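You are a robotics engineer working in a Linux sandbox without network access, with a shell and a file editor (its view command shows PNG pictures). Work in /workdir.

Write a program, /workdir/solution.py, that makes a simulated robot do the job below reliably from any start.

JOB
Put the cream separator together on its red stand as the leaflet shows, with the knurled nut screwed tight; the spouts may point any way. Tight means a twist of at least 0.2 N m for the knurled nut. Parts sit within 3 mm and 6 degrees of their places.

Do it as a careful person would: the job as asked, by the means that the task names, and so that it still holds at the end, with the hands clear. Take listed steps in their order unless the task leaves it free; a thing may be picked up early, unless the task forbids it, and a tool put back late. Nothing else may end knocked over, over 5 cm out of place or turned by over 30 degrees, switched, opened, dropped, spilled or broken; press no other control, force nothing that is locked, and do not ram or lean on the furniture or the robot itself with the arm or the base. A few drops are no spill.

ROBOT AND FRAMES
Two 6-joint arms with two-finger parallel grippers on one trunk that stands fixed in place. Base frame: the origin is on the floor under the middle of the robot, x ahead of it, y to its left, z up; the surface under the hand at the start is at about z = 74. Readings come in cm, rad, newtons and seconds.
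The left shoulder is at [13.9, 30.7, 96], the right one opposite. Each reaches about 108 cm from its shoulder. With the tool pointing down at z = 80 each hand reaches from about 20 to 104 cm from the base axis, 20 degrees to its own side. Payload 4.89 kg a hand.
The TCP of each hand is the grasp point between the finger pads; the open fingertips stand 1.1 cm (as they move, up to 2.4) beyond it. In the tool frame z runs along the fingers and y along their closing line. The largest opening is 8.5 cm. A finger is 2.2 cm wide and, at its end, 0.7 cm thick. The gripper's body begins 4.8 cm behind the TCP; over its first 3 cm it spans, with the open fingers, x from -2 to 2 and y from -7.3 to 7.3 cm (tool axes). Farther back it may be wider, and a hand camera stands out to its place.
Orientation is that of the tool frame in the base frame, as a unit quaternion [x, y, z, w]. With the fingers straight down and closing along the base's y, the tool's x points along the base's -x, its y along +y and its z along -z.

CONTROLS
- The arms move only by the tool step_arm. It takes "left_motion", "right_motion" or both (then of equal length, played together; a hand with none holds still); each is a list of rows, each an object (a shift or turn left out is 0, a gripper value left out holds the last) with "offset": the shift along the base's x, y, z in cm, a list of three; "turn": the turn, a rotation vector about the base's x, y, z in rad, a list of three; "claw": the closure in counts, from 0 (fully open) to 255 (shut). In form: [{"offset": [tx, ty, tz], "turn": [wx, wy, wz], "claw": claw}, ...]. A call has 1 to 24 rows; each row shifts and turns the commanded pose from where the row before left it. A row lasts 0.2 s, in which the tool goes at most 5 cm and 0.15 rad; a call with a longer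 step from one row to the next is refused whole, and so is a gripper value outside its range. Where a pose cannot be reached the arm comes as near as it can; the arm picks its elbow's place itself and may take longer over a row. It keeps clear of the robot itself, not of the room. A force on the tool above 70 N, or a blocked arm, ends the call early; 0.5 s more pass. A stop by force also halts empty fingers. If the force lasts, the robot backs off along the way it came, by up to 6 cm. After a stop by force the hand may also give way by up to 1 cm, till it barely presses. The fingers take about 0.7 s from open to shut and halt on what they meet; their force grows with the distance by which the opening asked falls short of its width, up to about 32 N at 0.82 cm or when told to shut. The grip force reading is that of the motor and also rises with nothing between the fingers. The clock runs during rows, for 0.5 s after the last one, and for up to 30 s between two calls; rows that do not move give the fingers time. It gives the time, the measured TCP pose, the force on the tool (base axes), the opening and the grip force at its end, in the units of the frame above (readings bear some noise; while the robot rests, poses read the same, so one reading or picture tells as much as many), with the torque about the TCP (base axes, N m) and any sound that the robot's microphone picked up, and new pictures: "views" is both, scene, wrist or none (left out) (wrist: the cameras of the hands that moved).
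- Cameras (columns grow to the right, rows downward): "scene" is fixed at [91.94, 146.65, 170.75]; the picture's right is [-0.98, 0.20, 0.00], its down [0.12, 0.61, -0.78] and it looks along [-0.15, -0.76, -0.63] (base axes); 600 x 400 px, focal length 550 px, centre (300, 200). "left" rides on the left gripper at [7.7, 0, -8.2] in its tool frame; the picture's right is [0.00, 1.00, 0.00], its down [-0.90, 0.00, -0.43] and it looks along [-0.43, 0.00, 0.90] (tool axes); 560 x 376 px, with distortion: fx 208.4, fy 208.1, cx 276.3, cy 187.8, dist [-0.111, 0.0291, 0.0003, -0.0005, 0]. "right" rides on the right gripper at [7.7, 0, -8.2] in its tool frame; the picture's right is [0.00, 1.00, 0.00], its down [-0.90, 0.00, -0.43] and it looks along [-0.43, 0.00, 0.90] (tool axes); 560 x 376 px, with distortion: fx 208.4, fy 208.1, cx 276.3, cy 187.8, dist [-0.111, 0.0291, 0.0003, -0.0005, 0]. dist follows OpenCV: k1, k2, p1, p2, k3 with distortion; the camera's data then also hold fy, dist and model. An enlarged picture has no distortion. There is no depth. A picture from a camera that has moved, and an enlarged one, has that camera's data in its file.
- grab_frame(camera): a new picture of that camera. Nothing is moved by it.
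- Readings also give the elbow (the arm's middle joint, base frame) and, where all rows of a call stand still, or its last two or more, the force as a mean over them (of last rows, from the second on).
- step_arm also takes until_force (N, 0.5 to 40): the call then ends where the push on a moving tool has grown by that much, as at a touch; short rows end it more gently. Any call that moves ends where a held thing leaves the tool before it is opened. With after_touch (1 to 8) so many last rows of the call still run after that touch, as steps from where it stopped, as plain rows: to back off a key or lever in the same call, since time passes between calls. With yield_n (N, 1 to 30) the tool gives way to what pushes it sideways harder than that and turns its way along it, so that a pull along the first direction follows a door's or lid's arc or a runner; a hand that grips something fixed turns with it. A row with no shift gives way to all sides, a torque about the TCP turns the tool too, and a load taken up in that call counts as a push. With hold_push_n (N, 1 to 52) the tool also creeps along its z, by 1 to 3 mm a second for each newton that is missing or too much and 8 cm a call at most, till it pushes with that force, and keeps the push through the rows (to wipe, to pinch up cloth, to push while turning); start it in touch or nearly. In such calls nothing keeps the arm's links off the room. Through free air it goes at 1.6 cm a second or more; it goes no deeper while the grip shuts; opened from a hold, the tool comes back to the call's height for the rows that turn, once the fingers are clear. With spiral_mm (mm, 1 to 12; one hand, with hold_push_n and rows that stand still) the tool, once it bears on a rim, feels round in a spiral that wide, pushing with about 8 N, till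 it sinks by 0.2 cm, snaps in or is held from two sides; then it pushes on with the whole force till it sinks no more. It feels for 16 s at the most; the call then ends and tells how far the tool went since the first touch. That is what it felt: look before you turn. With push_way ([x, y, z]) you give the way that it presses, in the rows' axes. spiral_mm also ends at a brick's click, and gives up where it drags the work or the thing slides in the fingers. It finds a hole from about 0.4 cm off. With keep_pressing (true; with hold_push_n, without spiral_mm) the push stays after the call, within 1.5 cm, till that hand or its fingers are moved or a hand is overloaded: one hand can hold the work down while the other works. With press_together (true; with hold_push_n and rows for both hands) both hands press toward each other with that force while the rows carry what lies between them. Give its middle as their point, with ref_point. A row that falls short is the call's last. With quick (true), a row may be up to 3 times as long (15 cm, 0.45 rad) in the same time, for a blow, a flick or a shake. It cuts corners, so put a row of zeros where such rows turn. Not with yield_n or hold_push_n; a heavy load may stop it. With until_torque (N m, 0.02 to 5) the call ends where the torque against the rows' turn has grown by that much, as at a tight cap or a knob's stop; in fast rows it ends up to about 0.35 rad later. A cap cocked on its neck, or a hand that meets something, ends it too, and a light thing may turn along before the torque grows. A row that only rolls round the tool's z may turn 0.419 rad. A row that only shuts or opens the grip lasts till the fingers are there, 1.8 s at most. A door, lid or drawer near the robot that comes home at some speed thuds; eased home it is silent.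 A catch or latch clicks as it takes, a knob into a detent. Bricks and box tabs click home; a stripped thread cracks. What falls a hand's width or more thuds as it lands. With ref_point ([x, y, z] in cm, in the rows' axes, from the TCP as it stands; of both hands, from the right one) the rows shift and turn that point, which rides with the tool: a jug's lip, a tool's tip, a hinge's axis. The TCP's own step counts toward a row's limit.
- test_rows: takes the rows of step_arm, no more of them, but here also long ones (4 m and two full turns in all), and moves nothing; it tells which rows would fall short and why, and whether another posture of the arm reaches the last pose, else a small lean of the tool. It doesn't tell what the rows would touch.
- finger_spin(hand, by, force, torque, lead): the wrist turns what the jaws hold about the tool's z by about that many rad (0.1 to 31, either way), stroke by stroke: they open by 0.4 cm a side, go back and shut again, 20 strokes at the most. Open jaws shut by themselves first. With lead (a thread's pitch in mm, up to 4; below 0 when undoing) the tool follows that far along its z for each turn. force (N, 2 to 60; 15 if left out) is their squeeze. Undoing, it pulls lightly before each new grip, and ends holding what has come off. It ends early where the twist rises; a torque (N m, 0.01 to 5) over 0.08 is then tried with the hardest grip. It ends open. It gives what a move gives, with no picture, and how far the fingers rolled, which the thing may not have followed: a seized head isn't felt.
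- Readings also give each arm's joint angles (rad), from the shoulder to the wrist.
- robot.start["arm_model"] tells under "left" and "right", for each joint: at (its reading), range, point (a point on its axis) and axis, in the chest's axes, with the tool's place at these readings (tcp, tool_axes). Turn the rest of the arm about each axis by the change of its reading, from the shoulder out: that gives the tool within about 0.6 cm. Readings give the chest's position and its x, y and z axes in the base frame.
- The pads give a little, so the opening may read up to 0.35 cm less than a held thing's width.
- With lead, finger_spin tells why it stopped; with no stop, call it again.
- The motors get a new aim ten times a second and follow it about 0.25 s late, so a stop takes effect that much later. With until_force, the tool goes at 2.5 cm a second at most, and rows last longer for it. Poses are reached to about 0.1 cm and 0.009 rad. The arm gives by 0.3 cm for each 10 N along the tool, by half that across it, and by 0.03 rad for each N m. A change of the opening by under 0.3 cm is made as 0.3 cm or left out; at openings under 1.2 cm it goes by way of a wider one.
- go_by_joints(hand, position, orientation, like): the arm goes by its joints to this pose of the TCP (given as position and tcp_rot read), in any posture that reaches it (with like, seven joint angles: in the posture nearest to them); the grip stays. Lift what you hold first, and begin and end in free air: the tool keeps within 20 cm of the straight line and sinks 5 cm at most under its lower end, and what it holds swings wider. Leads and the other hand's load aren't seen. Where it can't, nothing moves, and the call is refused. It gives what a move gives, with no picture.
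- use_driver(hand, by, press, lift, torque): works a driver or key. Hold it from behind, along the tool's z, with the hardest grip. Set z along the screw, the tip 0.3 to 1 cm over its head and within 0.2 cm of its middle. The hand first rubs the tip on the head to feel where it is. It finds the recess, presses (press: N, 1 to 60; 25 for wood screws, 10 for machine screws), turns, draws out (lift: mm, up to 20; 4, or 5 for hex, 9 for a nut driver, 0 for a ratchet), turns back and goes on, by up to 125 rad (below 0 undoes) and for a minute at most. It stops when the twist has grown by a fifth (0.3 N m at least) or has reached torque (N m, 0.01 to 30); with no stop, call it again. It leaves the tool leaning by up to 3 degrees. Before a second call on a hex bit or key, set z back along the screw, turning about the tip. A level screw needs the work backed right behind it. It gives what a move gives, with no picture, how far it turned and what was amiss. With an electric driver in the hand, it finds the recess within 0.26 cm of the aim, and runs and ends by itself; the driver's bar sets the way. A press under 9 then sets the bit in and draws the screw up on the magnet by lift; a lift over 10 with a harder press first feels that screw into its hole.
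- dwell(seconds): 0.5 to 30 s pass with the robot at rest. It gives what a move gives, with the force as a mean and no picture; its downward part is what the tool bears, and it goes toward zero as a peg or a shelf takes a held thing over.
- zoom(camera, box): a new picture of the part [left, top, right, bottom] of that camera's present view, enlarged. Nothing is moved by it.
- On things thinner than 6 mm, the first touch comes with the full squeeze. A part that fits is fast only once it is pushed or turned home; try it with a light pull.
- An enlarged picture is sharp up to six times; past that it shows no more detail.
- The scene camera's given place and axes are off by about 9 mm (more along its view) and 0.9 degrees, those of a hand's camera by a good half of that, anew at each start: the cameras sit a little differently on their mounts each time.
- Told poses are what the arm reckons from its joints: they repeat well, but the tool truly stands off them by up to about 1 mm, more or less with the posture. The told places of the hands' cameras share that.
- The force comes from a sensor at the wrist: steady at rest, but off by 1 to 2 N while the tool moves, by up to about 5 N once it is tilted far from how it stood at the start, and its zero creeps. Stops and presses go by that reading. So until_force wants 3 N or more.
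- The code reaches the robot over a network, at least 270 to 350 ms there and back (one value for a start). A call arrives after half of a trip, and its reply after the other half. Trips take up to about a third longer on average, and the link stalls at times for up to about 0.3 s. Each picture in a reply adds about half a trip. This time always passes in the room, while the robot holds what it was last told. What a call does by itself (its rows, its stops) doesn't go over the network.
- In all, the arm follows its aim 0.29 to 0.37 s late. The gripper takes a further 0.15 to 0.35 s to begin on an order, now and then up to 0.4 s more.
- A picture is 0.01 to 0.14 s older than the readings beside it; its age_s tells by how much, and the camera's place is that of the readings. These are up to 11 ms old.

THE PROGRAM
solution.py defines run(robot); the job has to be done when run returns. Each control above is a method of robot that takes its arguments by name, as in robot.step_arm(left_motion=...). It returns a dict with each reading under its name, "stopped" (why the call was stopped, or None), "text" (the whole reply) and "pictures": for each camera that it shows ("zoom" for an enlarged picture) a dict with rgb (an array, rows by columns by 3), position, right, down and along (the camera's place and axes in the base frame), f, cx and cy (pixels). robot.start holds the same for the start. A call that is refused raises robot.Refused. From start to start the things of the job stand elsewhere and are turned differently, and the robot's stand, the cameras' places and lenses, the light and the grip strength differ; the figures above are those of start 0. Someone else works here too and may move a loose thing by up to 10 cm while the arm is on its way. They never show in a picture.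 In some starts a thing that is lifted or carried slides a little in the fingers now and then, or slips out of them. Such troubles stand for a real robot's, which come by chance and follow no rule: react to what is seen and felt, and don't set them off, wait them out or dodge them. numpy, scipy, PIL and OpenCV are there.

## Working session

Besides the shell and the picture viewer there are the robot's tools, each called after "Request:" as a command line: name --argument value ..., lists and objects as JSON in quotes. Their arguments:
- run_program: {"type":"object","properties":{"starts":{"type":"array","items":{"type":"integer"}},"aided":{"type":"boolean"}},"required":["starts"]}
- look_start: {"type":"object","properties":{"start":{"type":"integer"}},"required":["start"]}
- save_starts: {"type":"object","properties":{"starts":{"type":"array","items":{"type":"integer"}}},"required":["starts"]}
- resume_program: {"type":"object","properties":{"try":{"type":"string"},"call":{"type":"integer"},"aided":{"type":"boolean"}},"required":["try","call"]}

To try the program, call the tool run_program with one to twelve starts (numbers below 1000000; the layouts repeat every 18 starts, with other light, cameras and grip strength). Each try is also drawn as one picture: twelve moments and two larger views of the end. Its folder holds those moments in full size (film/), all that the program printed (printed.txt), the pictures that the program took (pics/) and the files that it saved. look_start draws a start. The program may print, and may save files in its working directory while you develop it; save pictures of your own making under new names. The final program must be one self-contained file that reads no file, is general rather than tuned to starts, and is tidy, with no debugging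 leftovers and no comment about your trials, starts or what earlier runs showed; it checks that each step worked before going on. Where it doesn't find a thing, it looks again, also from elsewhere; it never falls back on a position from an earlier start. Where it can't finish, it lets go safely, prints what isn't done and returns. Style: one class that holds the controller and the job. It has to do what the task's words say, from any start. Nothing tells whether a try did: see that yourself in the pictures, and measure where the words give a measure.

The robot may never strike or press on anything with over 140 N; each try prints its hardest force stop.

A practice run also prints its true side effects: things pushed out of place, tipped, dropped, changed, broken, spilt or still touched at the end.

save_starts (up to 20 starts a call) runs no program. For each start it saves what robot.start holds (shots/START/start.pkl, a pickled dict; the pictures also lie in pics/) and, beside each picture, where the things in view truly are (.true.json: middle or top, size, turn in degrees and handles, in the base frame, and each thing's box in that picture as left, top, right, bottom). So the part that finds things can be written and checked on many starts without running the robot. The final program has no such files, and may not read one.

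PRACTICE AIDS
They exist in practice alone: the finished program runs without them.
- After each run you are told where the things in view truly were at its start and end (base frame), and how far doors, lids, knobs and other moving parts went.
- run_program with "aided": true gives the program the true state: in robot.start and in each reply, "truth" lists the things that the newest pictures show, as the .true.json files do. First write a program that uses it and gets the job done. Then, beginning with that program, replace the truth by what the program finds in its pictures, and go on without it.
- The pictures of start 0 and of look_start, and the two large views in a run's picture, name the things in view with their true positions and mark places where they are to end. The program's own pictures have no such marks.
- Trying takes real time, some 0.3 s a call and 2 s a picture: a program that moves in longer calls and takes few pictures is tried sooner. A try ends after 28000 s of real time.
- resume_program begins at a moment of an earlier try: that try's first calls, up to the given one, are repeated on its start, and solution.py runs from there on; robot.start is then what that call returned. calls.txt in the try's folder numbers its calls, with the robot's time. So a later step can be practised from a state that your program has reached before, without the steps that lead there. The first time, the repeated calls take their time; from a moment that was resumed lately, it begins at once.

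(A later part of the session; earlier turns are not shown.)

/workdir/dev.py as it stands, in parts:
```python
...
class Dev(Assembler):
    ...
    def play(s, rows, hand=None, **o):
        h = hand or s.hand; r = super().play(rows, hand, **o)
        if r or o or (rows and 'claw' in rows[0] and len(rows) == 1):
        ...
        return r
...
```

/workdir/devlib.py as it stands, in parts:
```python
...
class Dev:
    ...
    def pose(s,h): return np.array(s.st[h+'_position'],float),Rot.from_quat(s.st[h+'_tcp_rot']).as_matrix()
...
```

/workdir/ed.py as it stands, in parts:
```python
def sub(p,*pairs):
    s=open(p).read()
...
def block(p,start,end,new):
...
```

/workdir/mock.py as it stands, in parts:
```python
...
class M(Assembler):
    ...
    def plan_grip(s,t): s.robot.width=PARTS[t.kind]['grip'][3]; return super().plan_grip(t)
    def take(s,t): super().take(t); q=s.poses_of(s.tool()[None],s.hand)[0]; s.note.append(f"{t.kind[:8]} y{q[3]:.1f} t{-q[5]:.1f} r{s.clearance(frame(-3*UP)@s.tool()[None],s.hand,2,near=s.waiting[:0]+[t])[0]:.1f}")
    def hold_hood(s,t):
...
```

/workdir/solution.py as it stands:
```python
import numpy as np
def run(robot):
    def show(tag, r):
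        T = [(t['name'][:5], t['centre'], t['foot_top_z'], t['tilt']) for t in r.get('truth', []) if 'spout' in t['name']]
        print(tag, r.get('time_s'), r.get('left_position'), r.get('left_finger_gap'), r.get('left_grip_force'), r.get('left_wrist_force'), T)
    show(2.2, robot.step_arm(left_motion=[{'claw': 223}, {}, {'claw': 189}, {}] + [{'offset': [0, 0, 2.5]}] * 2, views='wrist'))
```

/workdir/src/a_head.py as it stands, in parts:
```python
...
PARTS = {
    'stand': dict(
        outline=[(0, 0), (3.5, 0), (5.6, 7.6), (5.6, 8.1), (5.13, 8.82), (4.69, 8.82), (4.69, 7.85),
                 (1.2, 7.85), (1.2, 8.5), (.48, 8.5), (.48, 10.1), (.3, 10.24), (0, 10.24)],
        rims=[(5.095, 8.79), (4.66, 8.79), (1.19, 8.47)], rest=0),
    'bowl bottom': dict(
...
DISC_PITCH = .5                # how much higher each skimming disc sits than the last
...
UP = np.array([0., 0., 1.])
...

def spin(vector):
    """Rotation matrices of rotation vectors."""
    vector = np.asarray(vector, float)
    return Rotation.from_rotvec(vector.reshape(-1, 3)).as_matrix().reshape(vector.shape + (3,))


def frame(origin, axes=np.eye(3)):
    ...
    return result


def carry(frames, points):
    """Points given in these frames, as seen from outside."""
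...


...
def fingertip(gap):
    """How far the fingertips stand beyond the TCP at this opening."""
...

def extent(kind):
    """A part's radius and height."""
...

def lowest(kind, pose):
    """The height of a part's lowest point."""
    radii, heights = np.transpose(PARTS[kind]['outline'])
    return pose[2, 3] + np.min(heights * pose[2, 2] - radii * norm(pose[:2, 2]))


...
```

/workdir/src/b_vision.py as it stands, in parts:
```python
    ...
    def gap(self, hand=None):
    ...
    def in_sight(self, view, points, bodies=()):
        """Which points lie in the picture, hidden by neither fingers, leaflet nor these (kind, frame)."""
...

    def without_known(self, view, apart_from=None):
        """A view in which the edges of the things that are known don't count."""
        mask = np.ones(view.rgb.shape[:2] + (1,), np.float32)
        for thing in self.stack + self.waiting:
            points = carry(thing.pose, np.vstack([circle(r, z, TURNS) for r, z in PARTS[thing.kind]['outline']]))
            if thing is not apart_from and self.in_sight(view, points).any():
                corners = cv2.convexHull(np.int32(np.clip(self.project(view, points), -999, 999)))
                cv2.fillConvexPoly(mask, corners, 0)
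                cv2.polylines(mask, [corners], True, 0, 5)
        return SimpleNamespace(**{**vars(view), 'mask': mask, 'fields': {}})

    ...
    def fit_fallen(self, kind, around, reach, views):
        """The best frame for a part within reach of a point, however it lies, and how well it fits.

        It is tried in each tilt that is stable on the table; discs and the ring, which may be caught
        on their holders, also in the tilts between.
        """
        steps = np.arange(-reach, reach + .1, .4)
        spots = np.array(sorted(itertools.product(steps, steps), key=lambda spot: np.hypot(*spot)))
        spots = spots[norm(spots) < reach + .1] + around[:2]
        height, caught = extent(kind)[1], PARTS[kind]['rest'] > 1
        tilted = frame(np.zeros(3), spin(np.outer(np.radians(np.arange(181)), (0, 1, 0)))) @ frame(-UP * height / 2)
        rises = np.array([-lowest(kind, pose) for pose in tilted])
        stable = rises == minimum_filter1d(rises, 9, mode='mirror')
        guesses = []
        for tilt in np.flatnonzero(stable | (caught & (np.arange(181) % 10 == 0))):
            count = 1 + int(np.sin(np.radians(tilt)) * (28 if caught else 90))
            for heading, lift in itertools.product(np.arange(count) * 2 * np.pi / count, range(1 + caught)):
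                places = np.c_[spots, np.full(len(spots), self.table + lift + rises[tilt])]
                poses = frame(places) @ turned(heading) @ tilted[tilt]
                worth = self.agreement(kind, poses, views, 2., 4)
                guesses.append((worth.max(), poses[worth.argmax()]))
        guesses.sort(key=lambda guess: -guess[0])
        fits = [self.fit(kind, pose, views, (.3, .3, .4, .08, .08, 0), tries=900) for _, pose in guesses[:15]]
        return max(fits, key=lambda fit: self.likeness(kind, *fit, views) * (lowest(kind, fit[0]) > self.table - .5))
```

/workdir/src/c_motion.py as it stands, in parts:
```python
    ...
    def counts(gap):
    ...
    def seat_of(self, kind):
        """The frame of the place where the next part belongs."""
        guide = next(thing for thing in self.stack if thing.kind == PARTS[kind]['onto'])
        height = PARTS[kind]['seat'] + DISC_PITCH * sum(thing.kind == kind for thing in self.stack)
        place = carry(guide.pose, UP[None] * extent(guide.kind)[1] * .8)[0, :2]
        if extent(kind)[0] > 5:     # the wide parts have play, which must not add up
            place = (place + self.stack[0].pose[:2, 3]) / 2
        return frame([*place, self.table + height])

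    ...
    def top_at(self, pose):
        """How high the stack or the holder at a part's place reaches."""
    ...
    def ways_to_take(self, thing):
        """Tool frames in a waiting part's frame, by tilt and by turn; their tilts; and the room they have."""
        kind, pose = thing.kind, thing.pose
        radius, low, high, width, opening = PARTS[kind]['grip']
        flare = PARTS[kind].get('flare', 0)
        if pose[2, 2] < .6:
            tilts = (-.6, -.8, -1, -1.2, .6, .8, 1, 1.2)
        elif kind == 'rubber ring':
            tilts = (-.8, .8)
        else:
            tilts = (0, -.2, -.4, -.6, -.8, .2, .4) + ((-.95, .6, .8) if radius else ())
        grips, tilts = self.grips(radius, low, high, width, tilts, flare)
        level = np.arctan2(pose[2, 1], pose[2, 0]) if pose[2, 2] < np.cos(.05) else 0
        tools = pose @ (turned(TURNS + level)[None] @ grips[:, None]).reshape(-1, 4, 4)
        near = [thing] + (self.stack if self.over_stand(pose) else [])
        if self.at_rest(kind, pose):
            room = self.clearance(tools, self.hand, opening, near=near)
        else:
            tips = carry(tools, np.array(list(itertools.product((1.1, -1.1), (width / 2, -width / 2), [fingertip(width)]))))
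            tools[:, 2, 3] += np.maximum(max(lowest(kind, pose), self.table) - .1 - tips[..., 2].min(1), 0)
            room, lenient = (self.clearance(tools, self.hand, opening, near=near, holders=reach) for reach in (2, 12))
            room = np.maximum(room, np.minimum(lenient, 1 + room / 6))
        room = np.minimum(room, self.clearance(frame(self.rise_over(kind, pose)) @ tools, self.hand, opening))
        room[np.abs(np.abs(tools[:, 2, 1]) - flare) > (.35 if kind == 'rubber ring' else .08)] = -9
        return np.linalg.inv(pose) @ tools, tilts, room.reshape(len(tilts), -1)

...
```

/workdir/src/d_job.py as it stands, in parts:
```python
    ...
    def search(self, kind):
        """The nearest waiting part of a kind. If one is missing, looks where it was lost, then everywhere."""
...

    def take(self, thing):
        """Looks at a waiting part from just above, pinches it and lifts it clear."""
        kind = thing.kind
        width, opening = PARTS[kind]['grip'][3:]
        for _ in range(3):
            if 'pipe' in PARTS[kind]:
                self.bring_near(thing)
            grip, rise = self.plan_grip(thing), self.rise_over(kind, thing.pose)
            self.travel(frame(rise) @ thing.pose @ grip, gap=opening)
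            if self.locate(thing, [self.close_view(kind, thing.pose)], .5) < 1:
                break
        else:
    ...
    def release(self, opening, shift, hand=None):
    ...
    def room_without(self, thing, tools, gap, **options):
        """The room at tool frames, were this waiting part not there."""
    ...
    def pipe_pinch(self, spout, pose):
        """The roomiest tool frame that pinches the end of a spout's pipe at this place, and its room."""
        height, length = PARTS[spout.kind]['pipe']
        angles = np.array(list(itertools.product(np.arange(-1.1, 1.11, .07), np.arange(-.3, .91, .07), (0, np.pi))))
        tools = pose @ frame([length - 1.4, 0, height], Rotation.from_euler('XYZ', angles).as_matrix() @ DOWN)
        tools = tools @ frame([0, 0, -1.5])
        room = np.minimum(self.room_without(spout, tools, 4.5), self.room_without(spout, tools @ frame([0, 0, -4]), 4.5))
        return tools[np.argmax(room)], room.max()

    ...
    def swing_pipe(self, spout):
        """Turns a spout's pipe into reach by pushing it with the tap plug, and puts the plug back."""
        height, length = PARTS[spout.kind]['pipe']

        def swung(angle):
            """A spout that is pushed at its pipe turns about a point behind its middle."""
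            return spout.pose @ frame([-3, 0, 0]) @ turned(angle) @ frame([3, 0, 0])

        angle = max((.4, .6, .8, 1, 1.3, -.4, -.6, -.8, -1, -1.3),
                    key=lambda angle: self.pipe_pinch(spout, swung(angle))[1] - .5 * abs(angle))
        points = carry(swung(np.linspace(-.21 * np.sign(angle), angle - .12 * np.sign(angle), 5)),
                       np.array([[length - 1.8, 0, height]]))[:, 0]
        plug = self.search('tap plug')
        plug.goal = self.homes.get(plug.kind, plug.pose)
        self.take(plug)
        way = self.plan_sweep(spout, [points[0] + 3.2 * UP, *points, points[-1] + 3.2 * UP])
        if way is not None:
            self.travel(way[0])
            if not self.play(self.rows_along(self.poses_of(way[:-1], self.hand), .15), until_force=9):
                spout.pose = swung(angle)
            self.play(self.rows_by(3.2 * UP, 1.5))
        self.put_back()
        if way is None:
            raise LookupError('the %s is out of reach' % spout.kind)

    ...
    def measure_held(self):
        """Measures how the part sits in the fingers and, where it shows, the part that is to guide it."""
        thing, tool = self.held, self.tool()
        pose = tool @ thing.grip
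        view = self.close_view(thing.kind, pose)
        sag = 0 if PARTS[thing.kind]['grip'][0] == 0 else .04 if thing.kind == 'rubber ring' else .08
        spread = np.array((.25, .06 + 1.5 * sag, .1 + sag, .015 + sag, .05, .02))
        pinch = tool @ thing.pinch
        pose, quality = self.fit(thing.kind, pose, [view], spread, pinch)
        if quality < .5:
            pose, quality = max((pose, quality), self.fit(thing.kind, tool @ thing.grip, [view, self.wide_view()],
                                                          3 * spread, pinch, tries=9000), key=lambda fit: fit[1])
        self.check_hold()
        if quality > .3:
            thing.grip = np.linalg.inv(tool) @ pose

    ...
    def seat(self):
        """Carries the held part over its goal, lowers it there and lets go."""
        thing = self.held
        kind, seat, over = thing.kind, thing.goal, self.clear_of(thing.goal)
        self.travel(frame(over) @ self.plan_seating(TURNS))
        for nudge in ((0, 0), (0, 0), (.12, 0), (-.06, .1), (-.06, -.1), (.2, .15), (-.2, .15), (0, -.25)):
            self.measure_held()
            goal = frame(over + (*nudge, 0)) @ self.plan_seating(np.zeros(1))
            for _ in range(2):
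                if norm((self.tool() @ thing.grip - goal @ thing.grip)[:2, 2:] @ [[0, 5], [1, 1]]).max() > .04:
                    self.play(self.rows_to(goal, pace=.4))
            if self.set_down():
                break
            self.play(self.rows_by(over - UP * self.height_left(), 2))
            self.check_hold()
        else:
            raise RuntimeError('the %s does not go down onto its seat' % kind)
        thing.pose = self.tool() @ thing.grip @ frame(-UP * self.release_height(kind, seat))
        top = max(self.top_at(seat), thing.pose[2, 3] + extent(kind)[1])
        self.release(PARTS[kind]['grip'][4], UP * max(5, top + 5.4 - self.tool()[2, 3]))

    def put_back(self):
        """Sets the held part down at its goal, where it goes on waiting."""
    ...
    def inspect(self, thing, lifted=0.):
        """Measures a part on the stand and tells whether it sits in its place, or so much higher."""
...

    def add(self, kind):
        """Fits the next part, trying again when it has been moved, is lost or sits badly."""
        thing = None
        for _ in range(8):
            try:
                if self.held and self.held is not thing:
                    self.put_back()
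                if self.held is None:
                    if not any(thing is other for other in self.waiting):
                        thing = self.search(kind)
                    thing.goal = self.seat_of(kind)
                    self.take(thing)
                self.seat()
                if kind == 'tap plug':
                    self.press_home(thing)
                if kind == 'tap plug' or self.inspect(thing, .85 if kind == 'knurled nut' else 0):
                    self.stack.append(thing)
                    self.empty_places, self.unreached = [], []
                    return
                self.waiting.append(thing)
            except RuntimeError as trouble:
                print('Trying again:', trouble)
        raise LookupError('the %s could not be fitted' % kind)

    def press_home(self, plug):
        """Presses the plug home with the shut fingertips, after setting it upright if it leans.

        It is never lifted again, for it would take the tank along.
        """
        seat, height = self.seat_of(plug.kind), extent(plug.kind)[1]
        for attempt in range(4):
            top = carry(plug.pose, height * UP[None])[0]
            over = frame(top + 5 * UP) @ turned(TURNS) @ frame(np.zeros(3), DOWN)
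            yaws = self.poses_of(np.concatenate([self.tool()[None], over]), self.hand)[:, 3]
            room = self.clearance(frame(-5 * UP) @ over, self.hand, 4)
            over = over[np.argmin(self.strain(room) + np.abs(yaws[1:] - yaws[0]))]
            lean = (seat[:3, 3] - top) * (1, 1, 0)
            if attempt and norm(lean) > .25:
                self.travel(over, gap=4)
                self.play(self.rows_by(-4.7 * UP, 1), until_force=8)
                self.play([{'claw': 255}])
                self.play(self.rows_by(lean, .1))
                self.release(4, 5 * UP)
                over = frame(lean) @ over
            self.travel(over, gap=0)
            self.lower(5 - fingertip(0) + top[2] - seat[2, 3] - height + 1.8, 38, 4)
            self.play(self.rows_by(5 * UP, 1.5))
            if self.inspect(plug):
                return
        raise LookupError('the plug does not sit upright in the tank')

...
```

```bash
cd /workdir; python3 - <<'E'
from ed import *
sub('src/d_job.py',
"""        top = max(self.top_at(seat), thing.pose[2, 3] + extent(kind)[1])
        self.release(""",
"""        top = max(self.top_at(seat), thing.pose[2, 3] + extent(kind)[1])
        if is_wide(kind):     # a pad that has sunk into the thin wall would drag it along in a wide opening
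            self.play([{'claw': self.counts(self.gap() + .45)}, {}])
        self.release(""",
'''"""Measures how the part sits in the fingers and, where it shows, the part that is to guide it."""''',
'''"""Measures how the held part sits in the fingers."""''')
block('src/d_job.py',"    def add(self, kind):","    def press_home(self, plug):",
'''    def add(self, kind):
        """Fits the next part, trying again when it has been moved, is lost or sits badly."""
        thing, askew = None, 0
        for _ in range(8):
            try:
                if self.held and self.held is not thing:
                    self.put_back()
                if askew == 2 and is_wide(kind) and kind != 'skim milk spout':
                    askew += 1
                    self.mend_below(thing)
                if self.held is None:
                    if not any(thing is other for other in self.waiting):
                        thing = self.search(kind)
                    thing.goal = self.seat_of(kind)
                    self.take(thing)
                self.seat()
                if kind == 'tap plug':
                    self.press_home(thing)
                if kind == 'tap plug' or self.inspect(thing, .85 if kind == 'knurled nut' else 0):
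                    self.stack.append(thing)
                    self.empty_places, self.unreached = [], []
                    return
                self.waiting.append(thing)
                askew += 1
                print('Trying again: the %s does not sit well' % kind)
            except RuntimeError as trouble:
                print('Trying again:', trouble)
        raise LookupError('the %s could not be fitted' % kind)

    def mend_below(self, thing):
        """Sets a part that keeps sitting askew aside, and fits the part that bears it anew if that is off."""
        self.take(thing, self.homes.get(thing.kind, thing.pose))
        self.put_back()
        index = [other.kind for other in self.stack].index(PARTS[thing.kind]['onto'])
        self.stack, upper = self.stack[:index], self.stack[index:]
        if self.inspect(upper[0]):
            self.stack += upper
            return
        self.waiting += upper
        for other in upper:
            self.add(other.kind)

''')
sub('src/d_job.py',
"""                    thing.goal = self.seat_of(kind)
                    self.take(thing)
""","""                    self.take(thing, self.seat_of(kind))
""",
"""                    self.mend_below(thing)
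""","""                    self.mend_below(thing)
""",
"""        plug.goal = self.homes.get(plug.kind, plug.pose)
        self.take(plug)
""","""        self.take(plug, self.homes.get(plug.kind, plug.pose))
""",
'''    def take(self, thing):
        """Looks at a waiting part from just above, pinches it and lifts it clear."""
        kind = thing.kind
''','''    def take(self, thing, place):
        """Looks at a waiting part from just above, pinches it so that it can go to a place, and lifts it."""
        kind, thing.goal = thing.kind, place
''')
sub('src/c_motion.py',"        if extent(kind)[0] > 5:     # the wide parts have play, which must not add up","        if is_wide(kind):     # these parts have play, which must not add up")
sub('src/a_head.py',"def lowest(kind, pose):",'''def is_wide(kind):
    return extent(kind)[0] > 5


def lowest(kind, pose):''')
sub('src/b_vision.py',"    def without_known(self, view, apart_from=None):","    def without_known(self, view):",
"            if thing is not apart_from and self.in_sight(view, points).any():","            if self.in_sight(view, points).any():",
"""        for tilt in np.flatnonzero(stable | (caught & (np.arange(181) % 10 == 0))):
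""","""        tilts = np.flatnonzero(stable | (caught & (np.arange(181) % 10 == 0)))
        for tilt in tilts[tilts <= (90 if kind in ('rubber ring', 'knurled nut') else 180)]:
""")
sub('mock.py',"def take(s,t): super().take(t);","def take(s,t,p): super().take(t,p);")
E
grep -n "apart_from" src/*.py dev.py; python3 mock.py 0 3 | cut -c1-400; awk 'length > 120 {print FILENAME": "FNR": "length}' src/*.py
```

```text
The separator is put together.
0 t=582 calls=168 cpu=7 bowl bot y-0.7 t-0.0 r6.8|rubber r y-2.3 t-0.8 r3.2|skimming y0.0 t-0.0 r3.9|skimming y0.3 t-0.0 r4.2|skimming y0.0 t-0.0 r3.8|skimming y0.3 t-0.0 r4.3|skimming y-0.3 t-0.0 r4.2|necked d y-0.3 t-0.0 r5.6|bowl hoo y0.0 t-0.0 r3.0|knurled  y0.5 t-0.0 r4.2|HOLD y0.00 t1.2 r1.0|stroke 5.9|skim mil y-2.4 t-0.8 r5.4|cream sp y-0.1 t-0.0 r5.1|float ch y-0.1 t-0.0 r4.6|float y-0.5 
The separator is put together.
3 t=671 calls=193 cpu=18 bowl bot y-0.2 t-0.0 r8.3|rubber r y0.2 t-0.8 r1.9|skimming y-0.9 t-0.0 r3.9|skimming y-0.6 t-0.0 r4.2|skimming y-0.9 t-0.0 r3.9|skimming y-0.6 t-0.0 r4.2|skimming y-1.2 t-0.0 r4.3|necked d y-1.2 t-0.0 r5.8|bowl hoo y-0.1 t-0.0 r1.5|knurled  y-0.0 t-0.0 r4.3|HOLD y-1.13 t1.2 r3.2|stroke 5.8|tap plug y-0.1 t-0.0 r10.9|sweep r[ 5.1  3.5  5.2  6.3  8.   9.  10.9] t[[0.32, -0.
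src/c_motion.py: 324: 124
src/d_job.py: 190: 121
```

```bash
cd /workdir && python3 - <<'E'
from ed import *
sub('src/d_job.py',
"""        self.stack, upper = self.stack[:index], self.stack[index:]
        if self.inspect(upper[0]):
            self.stack += upper
            return
        self.waiting += upper
        for other in upper:
            self.add(other.kind)
""","""        if not self.inspect(self.stack[index]):
            self.stack, upper = self.stack[:index], self.stack[index:]
            for other in upper:
                self.waiting.append(other)
                self.add(other.kind)
""",
"""                print('Trying again: the %s does not sit well' % kind)
            except RuntimeError as trouble:""","""                print('Trying again: the %s does not sit well' % kind)
            except (RuntimeError, self.robot.Refused) as trouble:""",
"""        room = np.minimum(self.room_without(spout, tools, 4.5), self.room_without(spout, tools @ frame([0, 0, -4]), 4.5))
""","""        room = np.minimum(*(self.room_without(spout, tools @ frame(-back * UP), 4.5) for back in (0, 4)))
""")
sub('src/c_motion.py',
"""        height = PARTS[kind]['seat'] + DISC_PITCH * sum(thing.kind == kind for thing in self.stack)
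""","""        height = PARTS[kind]['seat'] + DISC_PITCH * sum(thing.kind == kind == 'skimming disc' for thing in self.stack)
""",
"""            tips = carry(tools, np.array(list(itertools.product((1.1, -1.1), (width / 2, -width / 2), [fingertip(width)]))))
""","""            tips = carry(tools, combinations((1.1, -1.1), (width / 2, -width / 2), [fingertip(width)]))
""")
import re
for f in ('src/b_vision.py','src/c_motion.py','src/d_job.py'):
    s=open(f).read()
    while 'np.array(list(itertools.product(' in s:
        i=s.index('np.array(list(itertools.product('); j=i+len('np.array(list(itertools.product('); d=1; k=j
        while d: d+={'(':1,')':-1}.get(s[k],0); k+=1
        assert s[k:k+2]=='))'
        body=re.sub(r',\n\s+',', ',s[j:k])
        s=s[:i]+'combinations('+body+s[k+2:]
    open(f,'w').write(s)
sub('src/a_head.py',"def spin(vector):",'''def combinations(*choices):
    """One row for each way to pick a value from each of these."""
    return np.array(list(itertools.product(*choices)), float)


def spin(vector):''')
E
grep -n "combinations(" src/*.py | cut -c1-170; awk 'length > 120 {print FILENAME": "FNR": "length}' src/*.py; python3 mock.py 0 | cut -c1-100; ./build.sh final; python3 -m pyflakes solution.py 2>&1 | head; grep -c "open(" solution.py
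```

```text
src/a_head.py:112:def combinations(*choices):
src/b_vision.py:266:        guesses = combinations(np.arange(0, 2 * np.pi, .07), np.arange(-12, 13, 3.), np.arange(8, 21, 1.5))
src/c_motion.py:237:        turns, tilts, factors = combinations((0, .6, -.6, 1.3, -1.3), np.arange(5) * .2, (1, 1.25, 1.6)).T
src/c_motion.py:254:        pad = combinations(np.linspace(-1.1, 1.1, 12), [0], fingertip(width) - np.linspace(0, 2.4, 13))
src/c_motion.py:322:            tips = carry(tools, combinations((1.1, -1.1), (width / 2, -width / 2), [fingertip(width)]))
src/d_job.py:187:        angles = combinations(np.arange(-1.1, 1.11, .07), np.arange(-.3, .91, .07), (0, np.pi))
src/d_job.py:245:        leans = combinations(np.arange(-20, 21) * .05, np.arange(-20, 21) * .05, [0])
The separator is put together.
0 t=582 calls=168 cpu=8 bowl bot y-0.7 t-0.0 r6.8|rubber r y-2.3 t-0.8 r3.2|skimming y0.0 t-0.0 r3.9
python3.13: No module named pyflakes
0
```

```bash
cd /workdir; cp solution.py final_v1.py
```

```text
(no output)
```

Request:
run_program --starts '[108,109,110,111,112,113,114,115,116,117,118,119]'

```text
start 108: the program ran to its end; ended at 738 s after 314 calls; force stops 0; side effects: none; picture: runs/028_start108/film.png
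truly, at the start (base frame, cm): bowl bottom middle [57.4, 40.1, 78.6], turned -145.0 degrees; rubber ring middle [61.5, 5.4, 76.1], turned -134.0 degrees; skimming disc middle [42.2, 26.6, 77.5], turned -135.0 degrees; skimming disc middle [36.2, 20.6, 77.5], turned -135.0 degrees; skimming disc middle [30.2, 14.5, 77.5], turned -135.0 degrees; skimming disc middle [48.2, 20.7, 77.5], turned -135.0 degrees; skimming disc middle [42.2, 14.6, 77.5], turned -135.0 degrees; necked disc middle [36.3, 8.6, 78.2], turned -135.0 degrees; bowl hood middle [62.9, 21.2, 77.6], turned -120.0 degrees; skim milk spout middle [108.9, 44.1, 77.5], turned -140.0 degrees; cream spout middle [85.5, 40.4, 75.6], turned 42.0 degrees; float chamber middle [77.0, 56.8, 76.3], turned -142.0 degrees; float middle [66.0, 44.8, 75.4], turned -146.0 degrees; milk tank middle [90.5, 67.5, 77.9], turned -135.0 degrees; tap plug middle [49.9, 0.2, 79.5], turned -109.0 degrees; knurled nut middle [59.0, -7.2, 74.6], turned -169.0 degrees
truly, at the end (base frame, cm): bowl hood middle [69.7, 32.9, 86.8], turned -120.0 degrees; skim milk spout middle [68.1, 30.4, 85.6], turned -123.0 degrees; cream spout middle [71.8, 34.0, 90.1], turned 28.0 degrees; float chamber middle [69.6, 32.8, 93.4], turned -129.0 degrees; float middle [69.6, 32.8, 94.0], turned -146.0 degrees; milk tank middle [69.6, 32.8, 99.0], turned -133.0 degrees; tap plug middle [69.6, 32.8, 101.1], turned -108.0 degrees; knurled nut middle [69.7, 32.9, 91.0], turned -168.0 degrees
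Trying again: the skim milk spout is not where it was
The separator is put together.

start 109: the program ran to its end; ended at 693 s after 302 calls; force stops 0; side effects: none; picture: runs/028_start109/film.png
truly, at the start (base frame, cm): bowl bottom middle [54.4, 38.6, 78.6], turned -129.0 degrees; rubber ring middle [62.0, 2.9, 76.1], turned -128.0 degrees; skimming disc middle [41.3, 22.7, 77.5], turned -127.0 degrees; skimming disc middle [36.1, 15.9, 77.5], turned -127.0 degrees; skimming disc middle [31.0, 9.1, 77.5], turned -127.0 degrees; skimming disc middle [48.0, 17.5, 77.5], turned -127.0 degrees; skimming disc middle [42.9, 10.8, 77.5], turned -127.0 degrees; necked disc middle [37.7, 4.0, 78.2], turned -127.0 degrees; bowl hood middle [59.3, 27.3, 77.6], turned -137.0 degrees; skim milk spout middle [109.8, 44.3, 77.5], turned -156.0 degrees; cream spout middle [87.6, 45.2, 75.6], turned 45.0 degrees; float chamber middle [74.0, 53.7, 76.3], turned -120.0 degrees; float middle [65.7, 43.9, 75.4], turned -132.0 degrees; milk tank middle [91.7, 67.3, 77.9], turned -135.0 degrees; tap plug middle [54.5, -3.7, 79.5], turned -99.0 degrees; knurled nut middle [63.7, -13.8, 74.6], turned -97.0 degrees
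truly, at the end (base frame, cm): bowl hood middle [69.6, 32.9, 86.8], turned -138.0 degrees; skim milk spout middle [66.7, 32.4, 85.6], turned -171.0 degrees; cream spout middle [71.2, 34.7, 90.1], turned 47.0 degrees; float chamber middle [69.6, 33.0, 93.4], turned -104.0 degrees; float middle [69.7, 32.9, 94.0], turned -131.0 degrees; milk tank middle [69.6, 32.9, 99.0], turned -135.0 degrees; tap plug middle [69.6, 32.9, 101.1], turned -99.0 degrees
Trying again: the bowl hood slipped from the fingers
The separator is put together.

start 110: the program ran to its end; ended at 558 s after 333 calls; force stops 0; side effects: none; picture: runs/028_start110/film.png
truly, at the start (base frame, cm): bowl bottom middle [52.1, 33.4, 78.6], turned -113.0 degrees; rubber ring middle [62.0, 1.5, 76.1], turned -138.0 degrees; skimming disc middle [40.8, 23.2, 77.5], turned -138.0 degrees; skimming disc middle [34.5, 17.5, 77.5], turned -138.0 degrees; skimming disc middle [28.1, 11.9, 77.5], turned -138.0 degrees; skimming disc middle [46.5, 16.8, 77.5], turned -138.0 degrees; skimming disc middle [40.1, 11.2, 77.5], turned -138.0 degrees; necked disc middle [33.8, 5.5, 78.2], turned -138.0 degrees; bowl hood middle [59.4, 25.1, 77.6], turned -136.0 degrees; skim milk spout middle [110.3, 41.8, 77.5], turned -116.0 degrees; cream spout middle [88.1, 42.0, 75.6], turned 45.0 degrees; float chamber middle [77.0, 54.1, 76.3], turned -142.0 degrees; float middle [67.2, 46.2, 75.4], turned -131.0 degrees; milk tank middle [91.2, 67.5, 77.9], turned -136.0 degrees; tap plug middle [48.8, 5.0, 79.5], turned -166.0 degrees; knurled nut middle [54.7, -11.9, 74.6], turned -166.0 degrees
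truly, at the end (base frame, cm): bowl bottom middle [69.7, 32.9, 87.1], turned -113.0 degrees; rubber ring middle [69.6, 33.0, 83.0], turned -13.0 degrees; bowl hood middle [69.7, 32.9, 86.8], turned -136.0 degrees; skim milk spout middle [110.3, 41.8, 77.5], turned -116.0 degrees; cream spout middle [88.1, 42.0, 75.6], turned 45.0 degrees; float chamber middle [77.0, 54.1, 76.3], turned -142.0 degrees; float middle [67.2, 46.2, 75.4], turned -131.0 degrees; milk tank middle [91.2, 67.5, 77.9], turned -136.0 degrees; tap plug middle [48.8, 5.0, 79.5], turned -166.0 degrees; knurled nut middle [57.5, -2.9, 74.6], turned -140.0 degrees
Trying again: the knurled nut slipped from the fingers
Trying again: the knurled nut is out of reach
Trying again: the knurled nut is not where it was
Trying again: the knurled nut is out of reach
Trying again: the knurled nut is out of reach
Trying again: the knurled nut is out of reach
Trying again: the knurled nut is out of reach
Trying again: the knurled nut is out of reach
Not finished: the knurled nut could not be fitted. Not fitted: knurled nut, skim milk spout, cream spout, float chamber, float, milk tank, tap plug.

start 111: the program ran to its end; ended at 769 s after 335 calls; force stops 0; side effects: none; picture: runs/028_start111/film.png
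truly, at the start (base frame, cm): bowl bottom middle [60.6, -14.4, 78.6], turned -174.0 degrees; rubber ring middle [46.9, -34.3, 76.1], turned 175.0 degrees; skimming disc middle [48.5, -14.4, 77.5], turned 174.0 degrees; skimming disc middle [40.1, -13.5, 77.5], turned 174.0 degrees; skimming disc middle [31.6, -12.7, 77.5], turned 174.0 degrees; skimming disc middle [47.7, -22.8, 77.5], turned 174.0 degrees; skimming disc middle [39.3, -22.0, 77.5], turned 174.0 degrees; necked disc middle [30.8, -21.2, 78.2], turned 174.0 degrees; bowl hood middle [59.8, -34.0, 77.6], turned -157.0 degrees; skim milk spout middle [109.6, -50.7, 77.5], turned 176.0 degrees; cream spout middle [91.8, -32.7, 75.6], turned 7.0 degrees; float chamber middle [93.4, -14.8, 76.3], turned -174.0 degrees; float middle [77.5, -16.2, 75.4], turned -147.0 degrees; milk tank middle [111.6, -21.3, 77.9], turned 176.0 degrees; tap plug middle [33.9, -40.8, 79.5], turned -158.0 degrees; knurled nut middle [39.8, -51.5, 74.6], turned 150.0 degrees
truly, at the end (base frame, cm): bowl bottom middle [72.5, -25.9, 87.1], turned -176.0 degrees; rubber ring middle [72.5, -26.0, 83.0], turned -151.0 degrees; skimming disc middle [72.5, -25.9, 85.4], turned -157.0 degrees; skimming disc middle [72.6, -25.9, 86.4], turned -158.0 degrees; skimming disc middle [72.5, -25.9, 86.9], turned 171.0 degrees; skimming disc middle [72.5, -25.9, 85.0], turned -175.0 degrees; skimming disc middle [72.6, -25.9, 85.9], turned -176.0 degrees; bowl hood middle [72.6, -25.9, 86.8], turned -158.0 degrees; skim milk spout middle [71.0, -23.5, 85.6], turned 121.0 degrees; cream spout middle [74.6, -25.0, 90.1], turned 25.0 degrees; float chamber middle [72.4, -26.1, 93.4], turned -160.0 degrees; float middle [72.5, -26.1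, 94.0], turned -147.0 degrees; milk tank middle [72.4, -26.1, 99.0], turned 176.0 degrees; tap plug middle [72.5, -26.2, 101.0], turned -158.0 degrees; separator leaflet middle [72.5, -52.1, 87.3], turned 180.0 degrees; ring rest middle [46.9, -34.3, 75.0], turned 175.0 degrees
Trying again: the fingers did not close on the bowl bottom
Trying again: the bowl bottom is not where it was
The separator is put together.

start 112: the program ran to its end; ended at 784 s after 331 calls; force stops 0; side effects: none; picture: runs/028_start112/film.png
truly, at the start (base frame, cm): bowl bottom middle [60.5, -15.5, 78.6], turned -156.0 degrees; rubber ring middle [44.8, -39.7, 76.1], turned -177.0 degrees; skimming disc middle [46.6, -15.5, 77.5], turned 176.0 degrees; skimming disc middle [38.1, -14.9, 77.5], turned 176.0 degrees; skimming disc middle [29.6, -14.4, 77.5], turned 176.0 degrees; skimming disc middle [46.1, -24.0, 77.5], turned 176.0 degrees; skimming disc middle [37.6, -23.4, 77.5], turned 176.0 degrees; necked disc middle [29.1, -22.9, 78.2], turned 176.0 degrees; bowl hood middle [59.3, -30.7, 77.6], turned -178.0 degrees; skim milk spout middle [108.0, -50.8, 77.5], turned -162.0 degrees; cream spout middle [90.5, -29.3, 75.6], turned 4.0 degrees; float chamber middle [91.9, -13.6, 76.3], turned 170.0 degrees; float middle [76.7, -16.0, 75.4], turned 169.0 degrees; milk tank middle [112.0, -27.2, 77.9], turned 179.0 degrees; tap plug middle [34.8, -33.0, 79.5], turned -155.0 degrees; knurled nut middle [42.8, -58.6, 74.6], turned -176.0 degrees
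truly, at the end (base frame, cm): bowl bottom middle [72.5, -26.0, 87.1], turned -174.0 degrees; rubber ring middle [72.5, -26.0, 83.0], turned -146.0 degrees; skimming disc middle [72.6, -26.1, 85.4], turned -151.0 degrees; skimming disc middle [72.5, -26.1, 86.4], turned -155.0 degrees; skimming disc middle [72.6, -26.0, 85.0], turned 169.0 degrees; skimming disc middle [72.5, -26.1, 85.9], turned -175.0 degrees; bowl hood middle [72.6, -26.0, 86.8], turned -171.0 degrees; skim milk spout middle [70.1, -24.3, 85.6], turned 145.0 degrees; cream spout middle [74.8, -25.4, 90.1], turned 17.0 degrees; float chamber middle [72.5, -26.0, 93.4], turned 156.0 degrees; float middle [72.7, -26.0, 94.0], turned 169.0 degrees; milk tank middle [72.5, -26.1, 99.0], turned 176.0 degrees; tap plug middle [72.5, -26.0, 101.1], turned -155.0 degrees; knurled nut middle [72.5, -26.0, 91.0], turned 172.0 degrees; ring rest middle [44.8, -39.7, 75.0], turned -177.0 degrees; separator leaflet middle [74.0, -49.8, 87.3], turned 177.0 degrees
The separator is put together.

start 113: the program ran to its end; ended at 651 s after 293 calls; force stops 0; side effects: none; picture: runs/028_start113/film.png
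truly, at the start (base frame, cm): bowl bottom middle [52.8, 32.1, 78.6], turned -108.0 degrees; rubber ring middle [60.4, 2.0, 76.1], turned -130.0 degrees; skimming disc middle [41.7, 21.2, 77.5], turned -131.0 degrees; skimming disc middle [36.1, 14.8, 77.5], turned -131.0 degrees; skimming disc middle [30.6, 8.3, 77.5], turned -131.0 degrees; skimming disc middle [48.1, 15.7, 77.5], turned -131.0 degrees; skimming disc middle [42.6, 9.2, 77.5], turned -131.0 degrees; necked disc middle [37.0, 2.8, 78.2], turned -131.0 degrees; bowl hood middle [64.0, 22.3, 77.6], turned -141.0 degrees; skim milk spout middle [106.4, 53.1, 77.5], turned -136.0 degrees; cream spout middle [84.7, 40.0, 75.6], turned 49.0 degrees; float chamber middle [77.2, 55.5, 76.3], turned -139.0 degrees; float middle [57.5, 42.8, 75.4], turned -118.0 degrees; milk tank middle [92.3, 66.1, 77.9], turned -133.0 degrees; tap plug middle [50.3, -3.6, 79.5], turned -104.0 degrees; knurled nut middle [61.5, -14.5, 74.6], turned -141.0 degrees
truly, at the end (base frame, cm): bowl bottom middle [69.6, 32.8, 87.1], turned -94.0 degrees; bowl hood middle [69.6, 32.8, 86.8], turned -141.0 degrees; skim milk spout middle [66.8, 32.3, 85.6], turned -168.0 degrees; cream spout middle [71.1, 34.8, 90.1], turned 50.0 degrees; float chamber middle [69.5, 33.0, 93.4], turned -125.0 degrees; milk tank middle [69.5, 33.0, 99.0], turned -132.0 degrees; tap plug middle [69.5, 33.0, 101.1], turned -104.0 degrees; knurled nut middle [69.6, 32.8, 91.0], turned -143.0 degrees
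The separator is put together.

start 114: the program ran to its end; ended at 684 s after 301 calls; force stops 0; side effects: none; picture: runs/028_start114/film.png
truly, at the start (base frame, cm): bowl bottom middle [51.1, 33.6, 78.6], turned -164.0 degrees; rubber ring middle [66.1, 2.9, 76.1], turned -109.0 degrees; skimming disc middle [42.3, 21.5, 77.5], turned -135.0 degrees; skimming disc middle [36.3, 15.4, 77.5], turned -135.0 degrees; skimming disc middle [30.3, 9.4, 77.5], turned -135.0 degrees; skimming disc middle [48.3, 15.5, 77.5], turned -135.0 degrees; skimming disc middle [42.3, 9.5, 77.5], turned -135.0 degrees; necked disc middle [36.4, 3.4, 78.2], turned -135.0 degrees; bowl hood middle [60.5, 20.3, 77.6], turned -132.0 degrees; skim milk spout middle [108.4, 51.9, 77.5], turned -135.0 degrees; cream spout middle [83.1, 42.2, 75.6], turned 50.0 degrees; float chamber middle [76.4, 57.3, 76.3], turned -147.0 degrees; float middle [63.8, 42.2, 75.4], turned -149.0 degrees; milk tank middle [93.7, 65.4, 77.9], turned -139.0 degrees; tap plug middle [52.8, 0.3, 79.5], turned -148.0 degrees; knurled nut middle [44.9, -9.7, 74.6], turned -99.0 degrees
truly, at the end (base frame, cm): skim milk spout middle [67.1, 31.4, 85.6], turned -149.0 degrees; cream spout middle [70.7, 35.1, 90.1], turned 64.0 degrees; milk tank middle [69.6, 32.9, 99.0], turned -144.0 degrees; tap plug middle [69.7, 33.0, 101.1], turned -151.0 degrees
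Trying again: the tap plug slipped from the fingers
The separator is put together.

start 115: the program ran to its end; ended at 776 s after 321 calls; force stops 0; side effects: none; picture: runs/028_start115/film.png
truly, at the start (base frame, cm): bowl bottom middle [58.6, -11.2, 78.6], turned -172.0 degrees; rubber ring middle [45.9, -36.6, 76.1], turned -178.0 degrees; skimming disc middle [43.5, -13.1, 77.5], turned -180.0 degrees; skimming disc middle [35.0, -13.1, 77.5], turned -180.0 degrees; skimming disc middle [26.5, -13.1, 77.5], turned -180.0 degrees; skimming disc middle [43.5, -21.6, 77.5], turned -180.0 degrees; skimming disc middle [35.0, -21.6, 77.5], turned -180.0 degrees; necked disc middle [26.5, -21.6, 78.2], turned -180.0 degrees; bowl hood middle [56.7, -24.5, 77.6], turned -151.0 degrees; skim milk spout middle [108.5, -51.9, 77.5], turned -159.0 degrees; cream spout middle [93.0, -32.2, 75.6], turned -6.0 degrees; float chamber middle [92.1, -14.1, 76.3], turned -169.0 degrees; float middle [78.6, -9.8, 75.4], turned -179.0 degrees; milk tank middle [111.4, -21.6, 77.9], turned -177.0 degrees; tap plug middle [31.8, -31.3, 79.5], turned 159.0 degrees; knurled nut middle [35.8, -49.7, 74.6], turned -144.0 degrees
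truly, at the end (base frame, cm): bowl bottom middle [72.4, -26.0, 87.1], turned -172.0 degrees; rubber ring middle [72.4, -25.9, 83.0], turned -148.0 degrees; skimming disc middle [72.4, -26.0, 85.4], turned -147.0 degrees; skimming disc middle [72.4, -26.0, 86.4], turned -148.0 degrees; skimming disc middle [72.4, -26.0, 86.9], turned -178.0 degrees; skimming disc middle [72.4, -26.0, 85.0], turned -168.0 degrees; skimming disc middle [72.4, -26.0, 85.9], turned -167.0 degrees; necked disc middle [72.5, -26.0, 88.1], turned 172.0 degrees; bowl hood middle [72.4, -25.9, 86.8], turned -148.0 degrees; skim milk spout middle [71.0, -23.5, 85.6], turned 119.0 degrees; cream spout middle [74.9, -26.4, 90.1], turned -7.0 degrees; float chamber middle [72.4, -26.1, 93.4], turned 178.0 degrees; float middle [72.4, -26.0, 94.0], turned -179.0 degrees; milk tank middle [72.4, -26.1, 99.0], turned 180.0 degrees; tap plug middle [72.4, -26.1, 101.1], turned 159.0 degrees; knurled nut middle [72.4, -26.0, 91.0], turned -138.0 degrees
Trying again: the bowl hood is not where it was
The separator is put together.

start 116: the program ran to its end; ended at 783 s after 355 calls; force stops 0; side effects: none; picture: runs/028_start116/film.png
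truly, at the start (base frame, cm): bowl bottom middle [50.4, 30.8, 78.6], turned -118.0 degrees; rubber ring middle [59.0, 5.6, 76.1], turned -122.0 degrees; skimming disc middle [44.0, 21.2, 77.5], turned -135.0 degrees; skimming disc middle [37.9, 15.3, 77.5], turned -135.0 degrees; skimming disc middle [31.8, 9.3, 77.5], turned -135.0 degrees; skimming disc middle [49.9, 15.2, 77.5], turned -135.0 degrees; skimming disc middle [43.9, 9.2, 77.5], turned -135.0 degrees; necked disc middle [37.8, 3.3, 78.2], turned -135.0 degrees; bowl hood middle [61.7, 22.2, 77.6], turned -124.0 degrees; skim milk spout middle [111.0, 48.1, 77.5], turned -135.0 degrees; cream spout middle [87.6, 45.2, 75.6], turned 45.0 degrees; float chamber middle [75.1, 52.9, 76.3], turned -126.0 degrees; float middle [65.8, 41.9, 75.4], turned -118.0 degrees; milk tank middle [93.3, 65.1, 77.9], turned -138.0 degrees; tap plug middle [49.8, 0.4, 79.5], turned -121.0 degrees; knurled nut middle [61.6, -13.6, 74.6], turned -99.0 degrees
truly, at the end (base frame, cm): skim milk spout middle [66.8, 32.2, 85.6], turned -166.0 degrees; cream spout middle [71.7, 34.1, 90.1], turned 30.0 degrees; float chamber middle [69.5, 32.9, 93.4], turned -110.0 degrees; milk tank middle [69.6, 32.9, 99.0], turned -138.0 degrees; tap plug middle [51.2, 24.3, 74.8], turned 34.0 degrees
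Trying again: the skim milk spout slipped from the fingers
Trying again: the fingers did not close on the cream spout
Trying again: the tap plug slipped from the fingers
Trying again: the tap plug slipped from the fingers
Trying again: the tap plug slipped from the fingers
Not finished: the tap plug is nowhere to be seen. Not fitted: tap plug.

start 117: the program ran to its end; ended at 678 s after 306 calls; force stops 0; side effects: none; picture: runs/028_start117/film.png
truly, at the start (base frame, cm): bowl bottom middle [53.8, 35.5, 78.6], turned -150.0 degrees; rubber ring middle [56.3, 5.5, 76.1], turned -132.0 degrees; skimming disc middle [41.3, 23.8, 77.5], turned -124.0 degrees; skimming disc middle [36.5, 16.8, 77.5], turned -124.0 degrees; skimming disc middle [31.7, 9.8, 77.5], turned -124.0 degrees; skimming disc middle [48.3, 19.0, 77.5], turned -124.0 degrees; skimming disc middle [43.5, 12.0, 77.5], turned -124.0 degrees; necked disc middle [38.7, 5.0, 78.2], turned -124.0 degrees; bowl hood middle [64.4, 21.4, 77.6], turned -156.0 degrees; skim milk spout middle [110.2, 41.7, 77.5], turned -104.0 degrees; cream spout middle [85.1, 46.6, 75.6], turned 46.0 degrees; float chamber middle [72.2, 54.1, 76.3], turned -132.0 degrees; float middle [62.8, 42.4, 75.4], turned -111.0 degrees; milk tank middle [91.4, 67.2, 77.9], turned -131.0 degrees; tap plug middle [49.0, -3.2, 79.5], turned -155.0 degrees; knurled nut middle [52.7, -15.1, 74.6], turned -169.0 degrees
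truly, at the end (base frame, cm): bowl hood middle [69.7, 32.8, 86.8], turned -156.0 degrees; skim milk spout middle [69.0, 30.0, 85.6], turned -102.0 degrees; cream spout middle [70.7, 35.1, 90.1], turned 63.0 degrees; float chamber middle [69.6, 32.9, 93.4], turned -145.0 degrees; float middle [69.7, 32.7, 94.0], turned -111.0 degrees; milk tank middle [69.6, 32.9, 99.0], turned -131.0 degrees; tap plug middle [69.7, 32.9, 101.1], turned -155.0 degrees; knurled nut middle [69.6, 32.9, 91.0], turned -173.0 degrees
Trying again: the fingers did not close on the bowl bottom
Trying again: the bowl bottom is not where it was
The separator is put together.

start 118: the program ran to its end; ended at 686 s after 294 calls; force stops 0; side effects: none; picture: runs/028_start118/film.png
truly, at the start (base frame, cm): bowl bottom middle [54.1, 32.6, 78.6], turned -137.0 degrees; rubber ring middle [61.2, 8.1, 76.1], turned -141.0 degrees; skimming disc middle [42.7, 23.2, 77.5], turned -131.0 degrees; skimming disc middle [37.2, 16.8, 77.5], turned -131.0 degrees; skimming disc middle [31.7, 10.4, 77.5], turned -131.0 degrees; skimming disc middle [49.2, 17.7, 77.5], turned -131.0 degrees; skimming disc middle [43.6, 11.3, 77.5], turned -131.0 degrees; necked disc middle [38.1, 4.8, 78.2], turned -131.0 degrees; bowl hood middle [60.3, 22.3, 77.6], turned -133.0 degrees; skim milk spout middle [110.7, 47.2, 77.5], turned -123.0 degrees; cream spout middle [85.1, 43.6, 75.6], turned 50.0 degrees; float chamber middle [74.3, 53.2, 76.3], turned -132.0 degrees; float middle [64.0, 43.7, 75.4], turned -126.0 degrees; milk tank middle [97.6, 61.0, 77.9], turned -130.0 degrees; tap plug middle [53.2, -1.5, 79.5], turned -171.0 degrees; knurled nut middle [63.9, -6.3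, 74.6], turned -109.0 degrees
truly, at the end (base frame, cm): bowl hood middle [69.5, 32.9, 86.8], turned -131.0 degrees; skim milk spout middle [68.1, 30.4, 85.6], turned -122.0 degrees; cream spout middle [70.6, 35.1, 90.1], turned 65.0 degrees; float chamber middle [69.6, 32.8, 93.4], turned -152.0 degrees; float middle [69.5, 32.8, 94.0], turned -126.0 degrees; milk tank middle [69.6, 32.8, 99.0], turned -128.0 degrees; tap plug middle [69.7, 32.8, 101.1], turned -171.0 degrees; knurled nut middle [69.6, 32.9, 91.0], turned -115.0 degrees
Trying again: there is no room to pull the skim milk spout nearer
The separator is put together.

start 119: the program ran to its end; ended at 712 s after 301 calls; force stops 0; side effects: none; picture: runs/028_start119/film.png
truly, at the start (base frame, cm): bowl bottom middle [53.8, 33.5, 78.6], turned -121.0 degrees; rubber ring middle [61.0, 3.6, 76.1], turned -156.0 degrees; skimming disc middle [45.1, 23.1, 77.5], turned -132.0 degrees; skimming disc middle [39.4, 16.8, 77.5], turned -132.0 degrees; skimming disc middle [33.7, 10.4, 77.5], turned -132.0 degrees; skimming disc middle [51.4, 17.4, 77.5], turned -132.0 degrees; skimming disc middle [45.7, 11.1, 77.5], turned -132.0 degrees; necked disc middle [40.0, 4.7, 78.2], turned -132.0 degrees; bowl hood middle [62.5, 22.5, 77.6], turned -111.0 degrees; skim milk spout middle [107.1, 44.5, 77.5], turned -139.0 degrees; cream spout middle [87.6, 45.2, 75.6], turned 45.0 degrees; float chamber middle [73.9, 53.9, 76.3], turned -123.0 degrees; float middle [63.8, 43.6, 75.4], turned -116.0 degrees; milk tank middle [93.3, 64.4, 77.9], turned -135.0 degrees; tap plug middle [50.8, -5.8, 79.5], turned -173.0 degrees; knurled nut middle [42.6, -9.0, 74.6],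 turned -139.0 degrees
truly, at the end (base frame, cm): bowl hood middle [69.7, 32.8, 86.8], turned -108.0 degrees; skim milk spout middle [68.1, 30.5, 85.6], turned -123.0 degrees; cream spout middle [71.3, 34.6, 90.1], turned 45.0 degrees; float chamber middle [69.6, 32.9, 93.4], turned -108.0 degrees; milk tank middle [69.6, 32.9, 99.0], turned -136.0 degrees; tap plug middle [69.7, 32.9, 101.1], turned -173.0 degrees
The separator is put together.
```

```bash
cd /workdir; ls runs | tail -14 | tr '\n' ' '; cmp solution.py final_v1.py; ls runs/028_start110 runs/028_start110/film; ls runs/028_start110/pics | tail -8; tail -5 runs/028_start116/calls.txt
```

```text
026_start9 027_start9 028_start108 028_start109 028_start110 028_start111 028_start112 028_start113 028_start114 028_start115 028_start116 028_start117 028_start118 028_start119 runs/028_start110:
calls.txt
film
film.png
pics
printed.txt
solution.py

runs/028_start110/film:
00_0s.png
01_25s.png
02_61s.png
03_89s.png
04_115s.png
05_147s.png
06_182s.png
07_231s.png
08_294s.png
09_363s.png
10_454s.png
11_558s.png
369_left.json
369_left.png
370_zoom.json
370_zoom.png
372_left.json
372_left.png
373_zoom.json
373_zoom.png
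351 774.7 s step_arm
352 775.0 s grab_frame
353 775.5 s zoom
354 782.1 s step_arm
355 783.3 s step_arm
```

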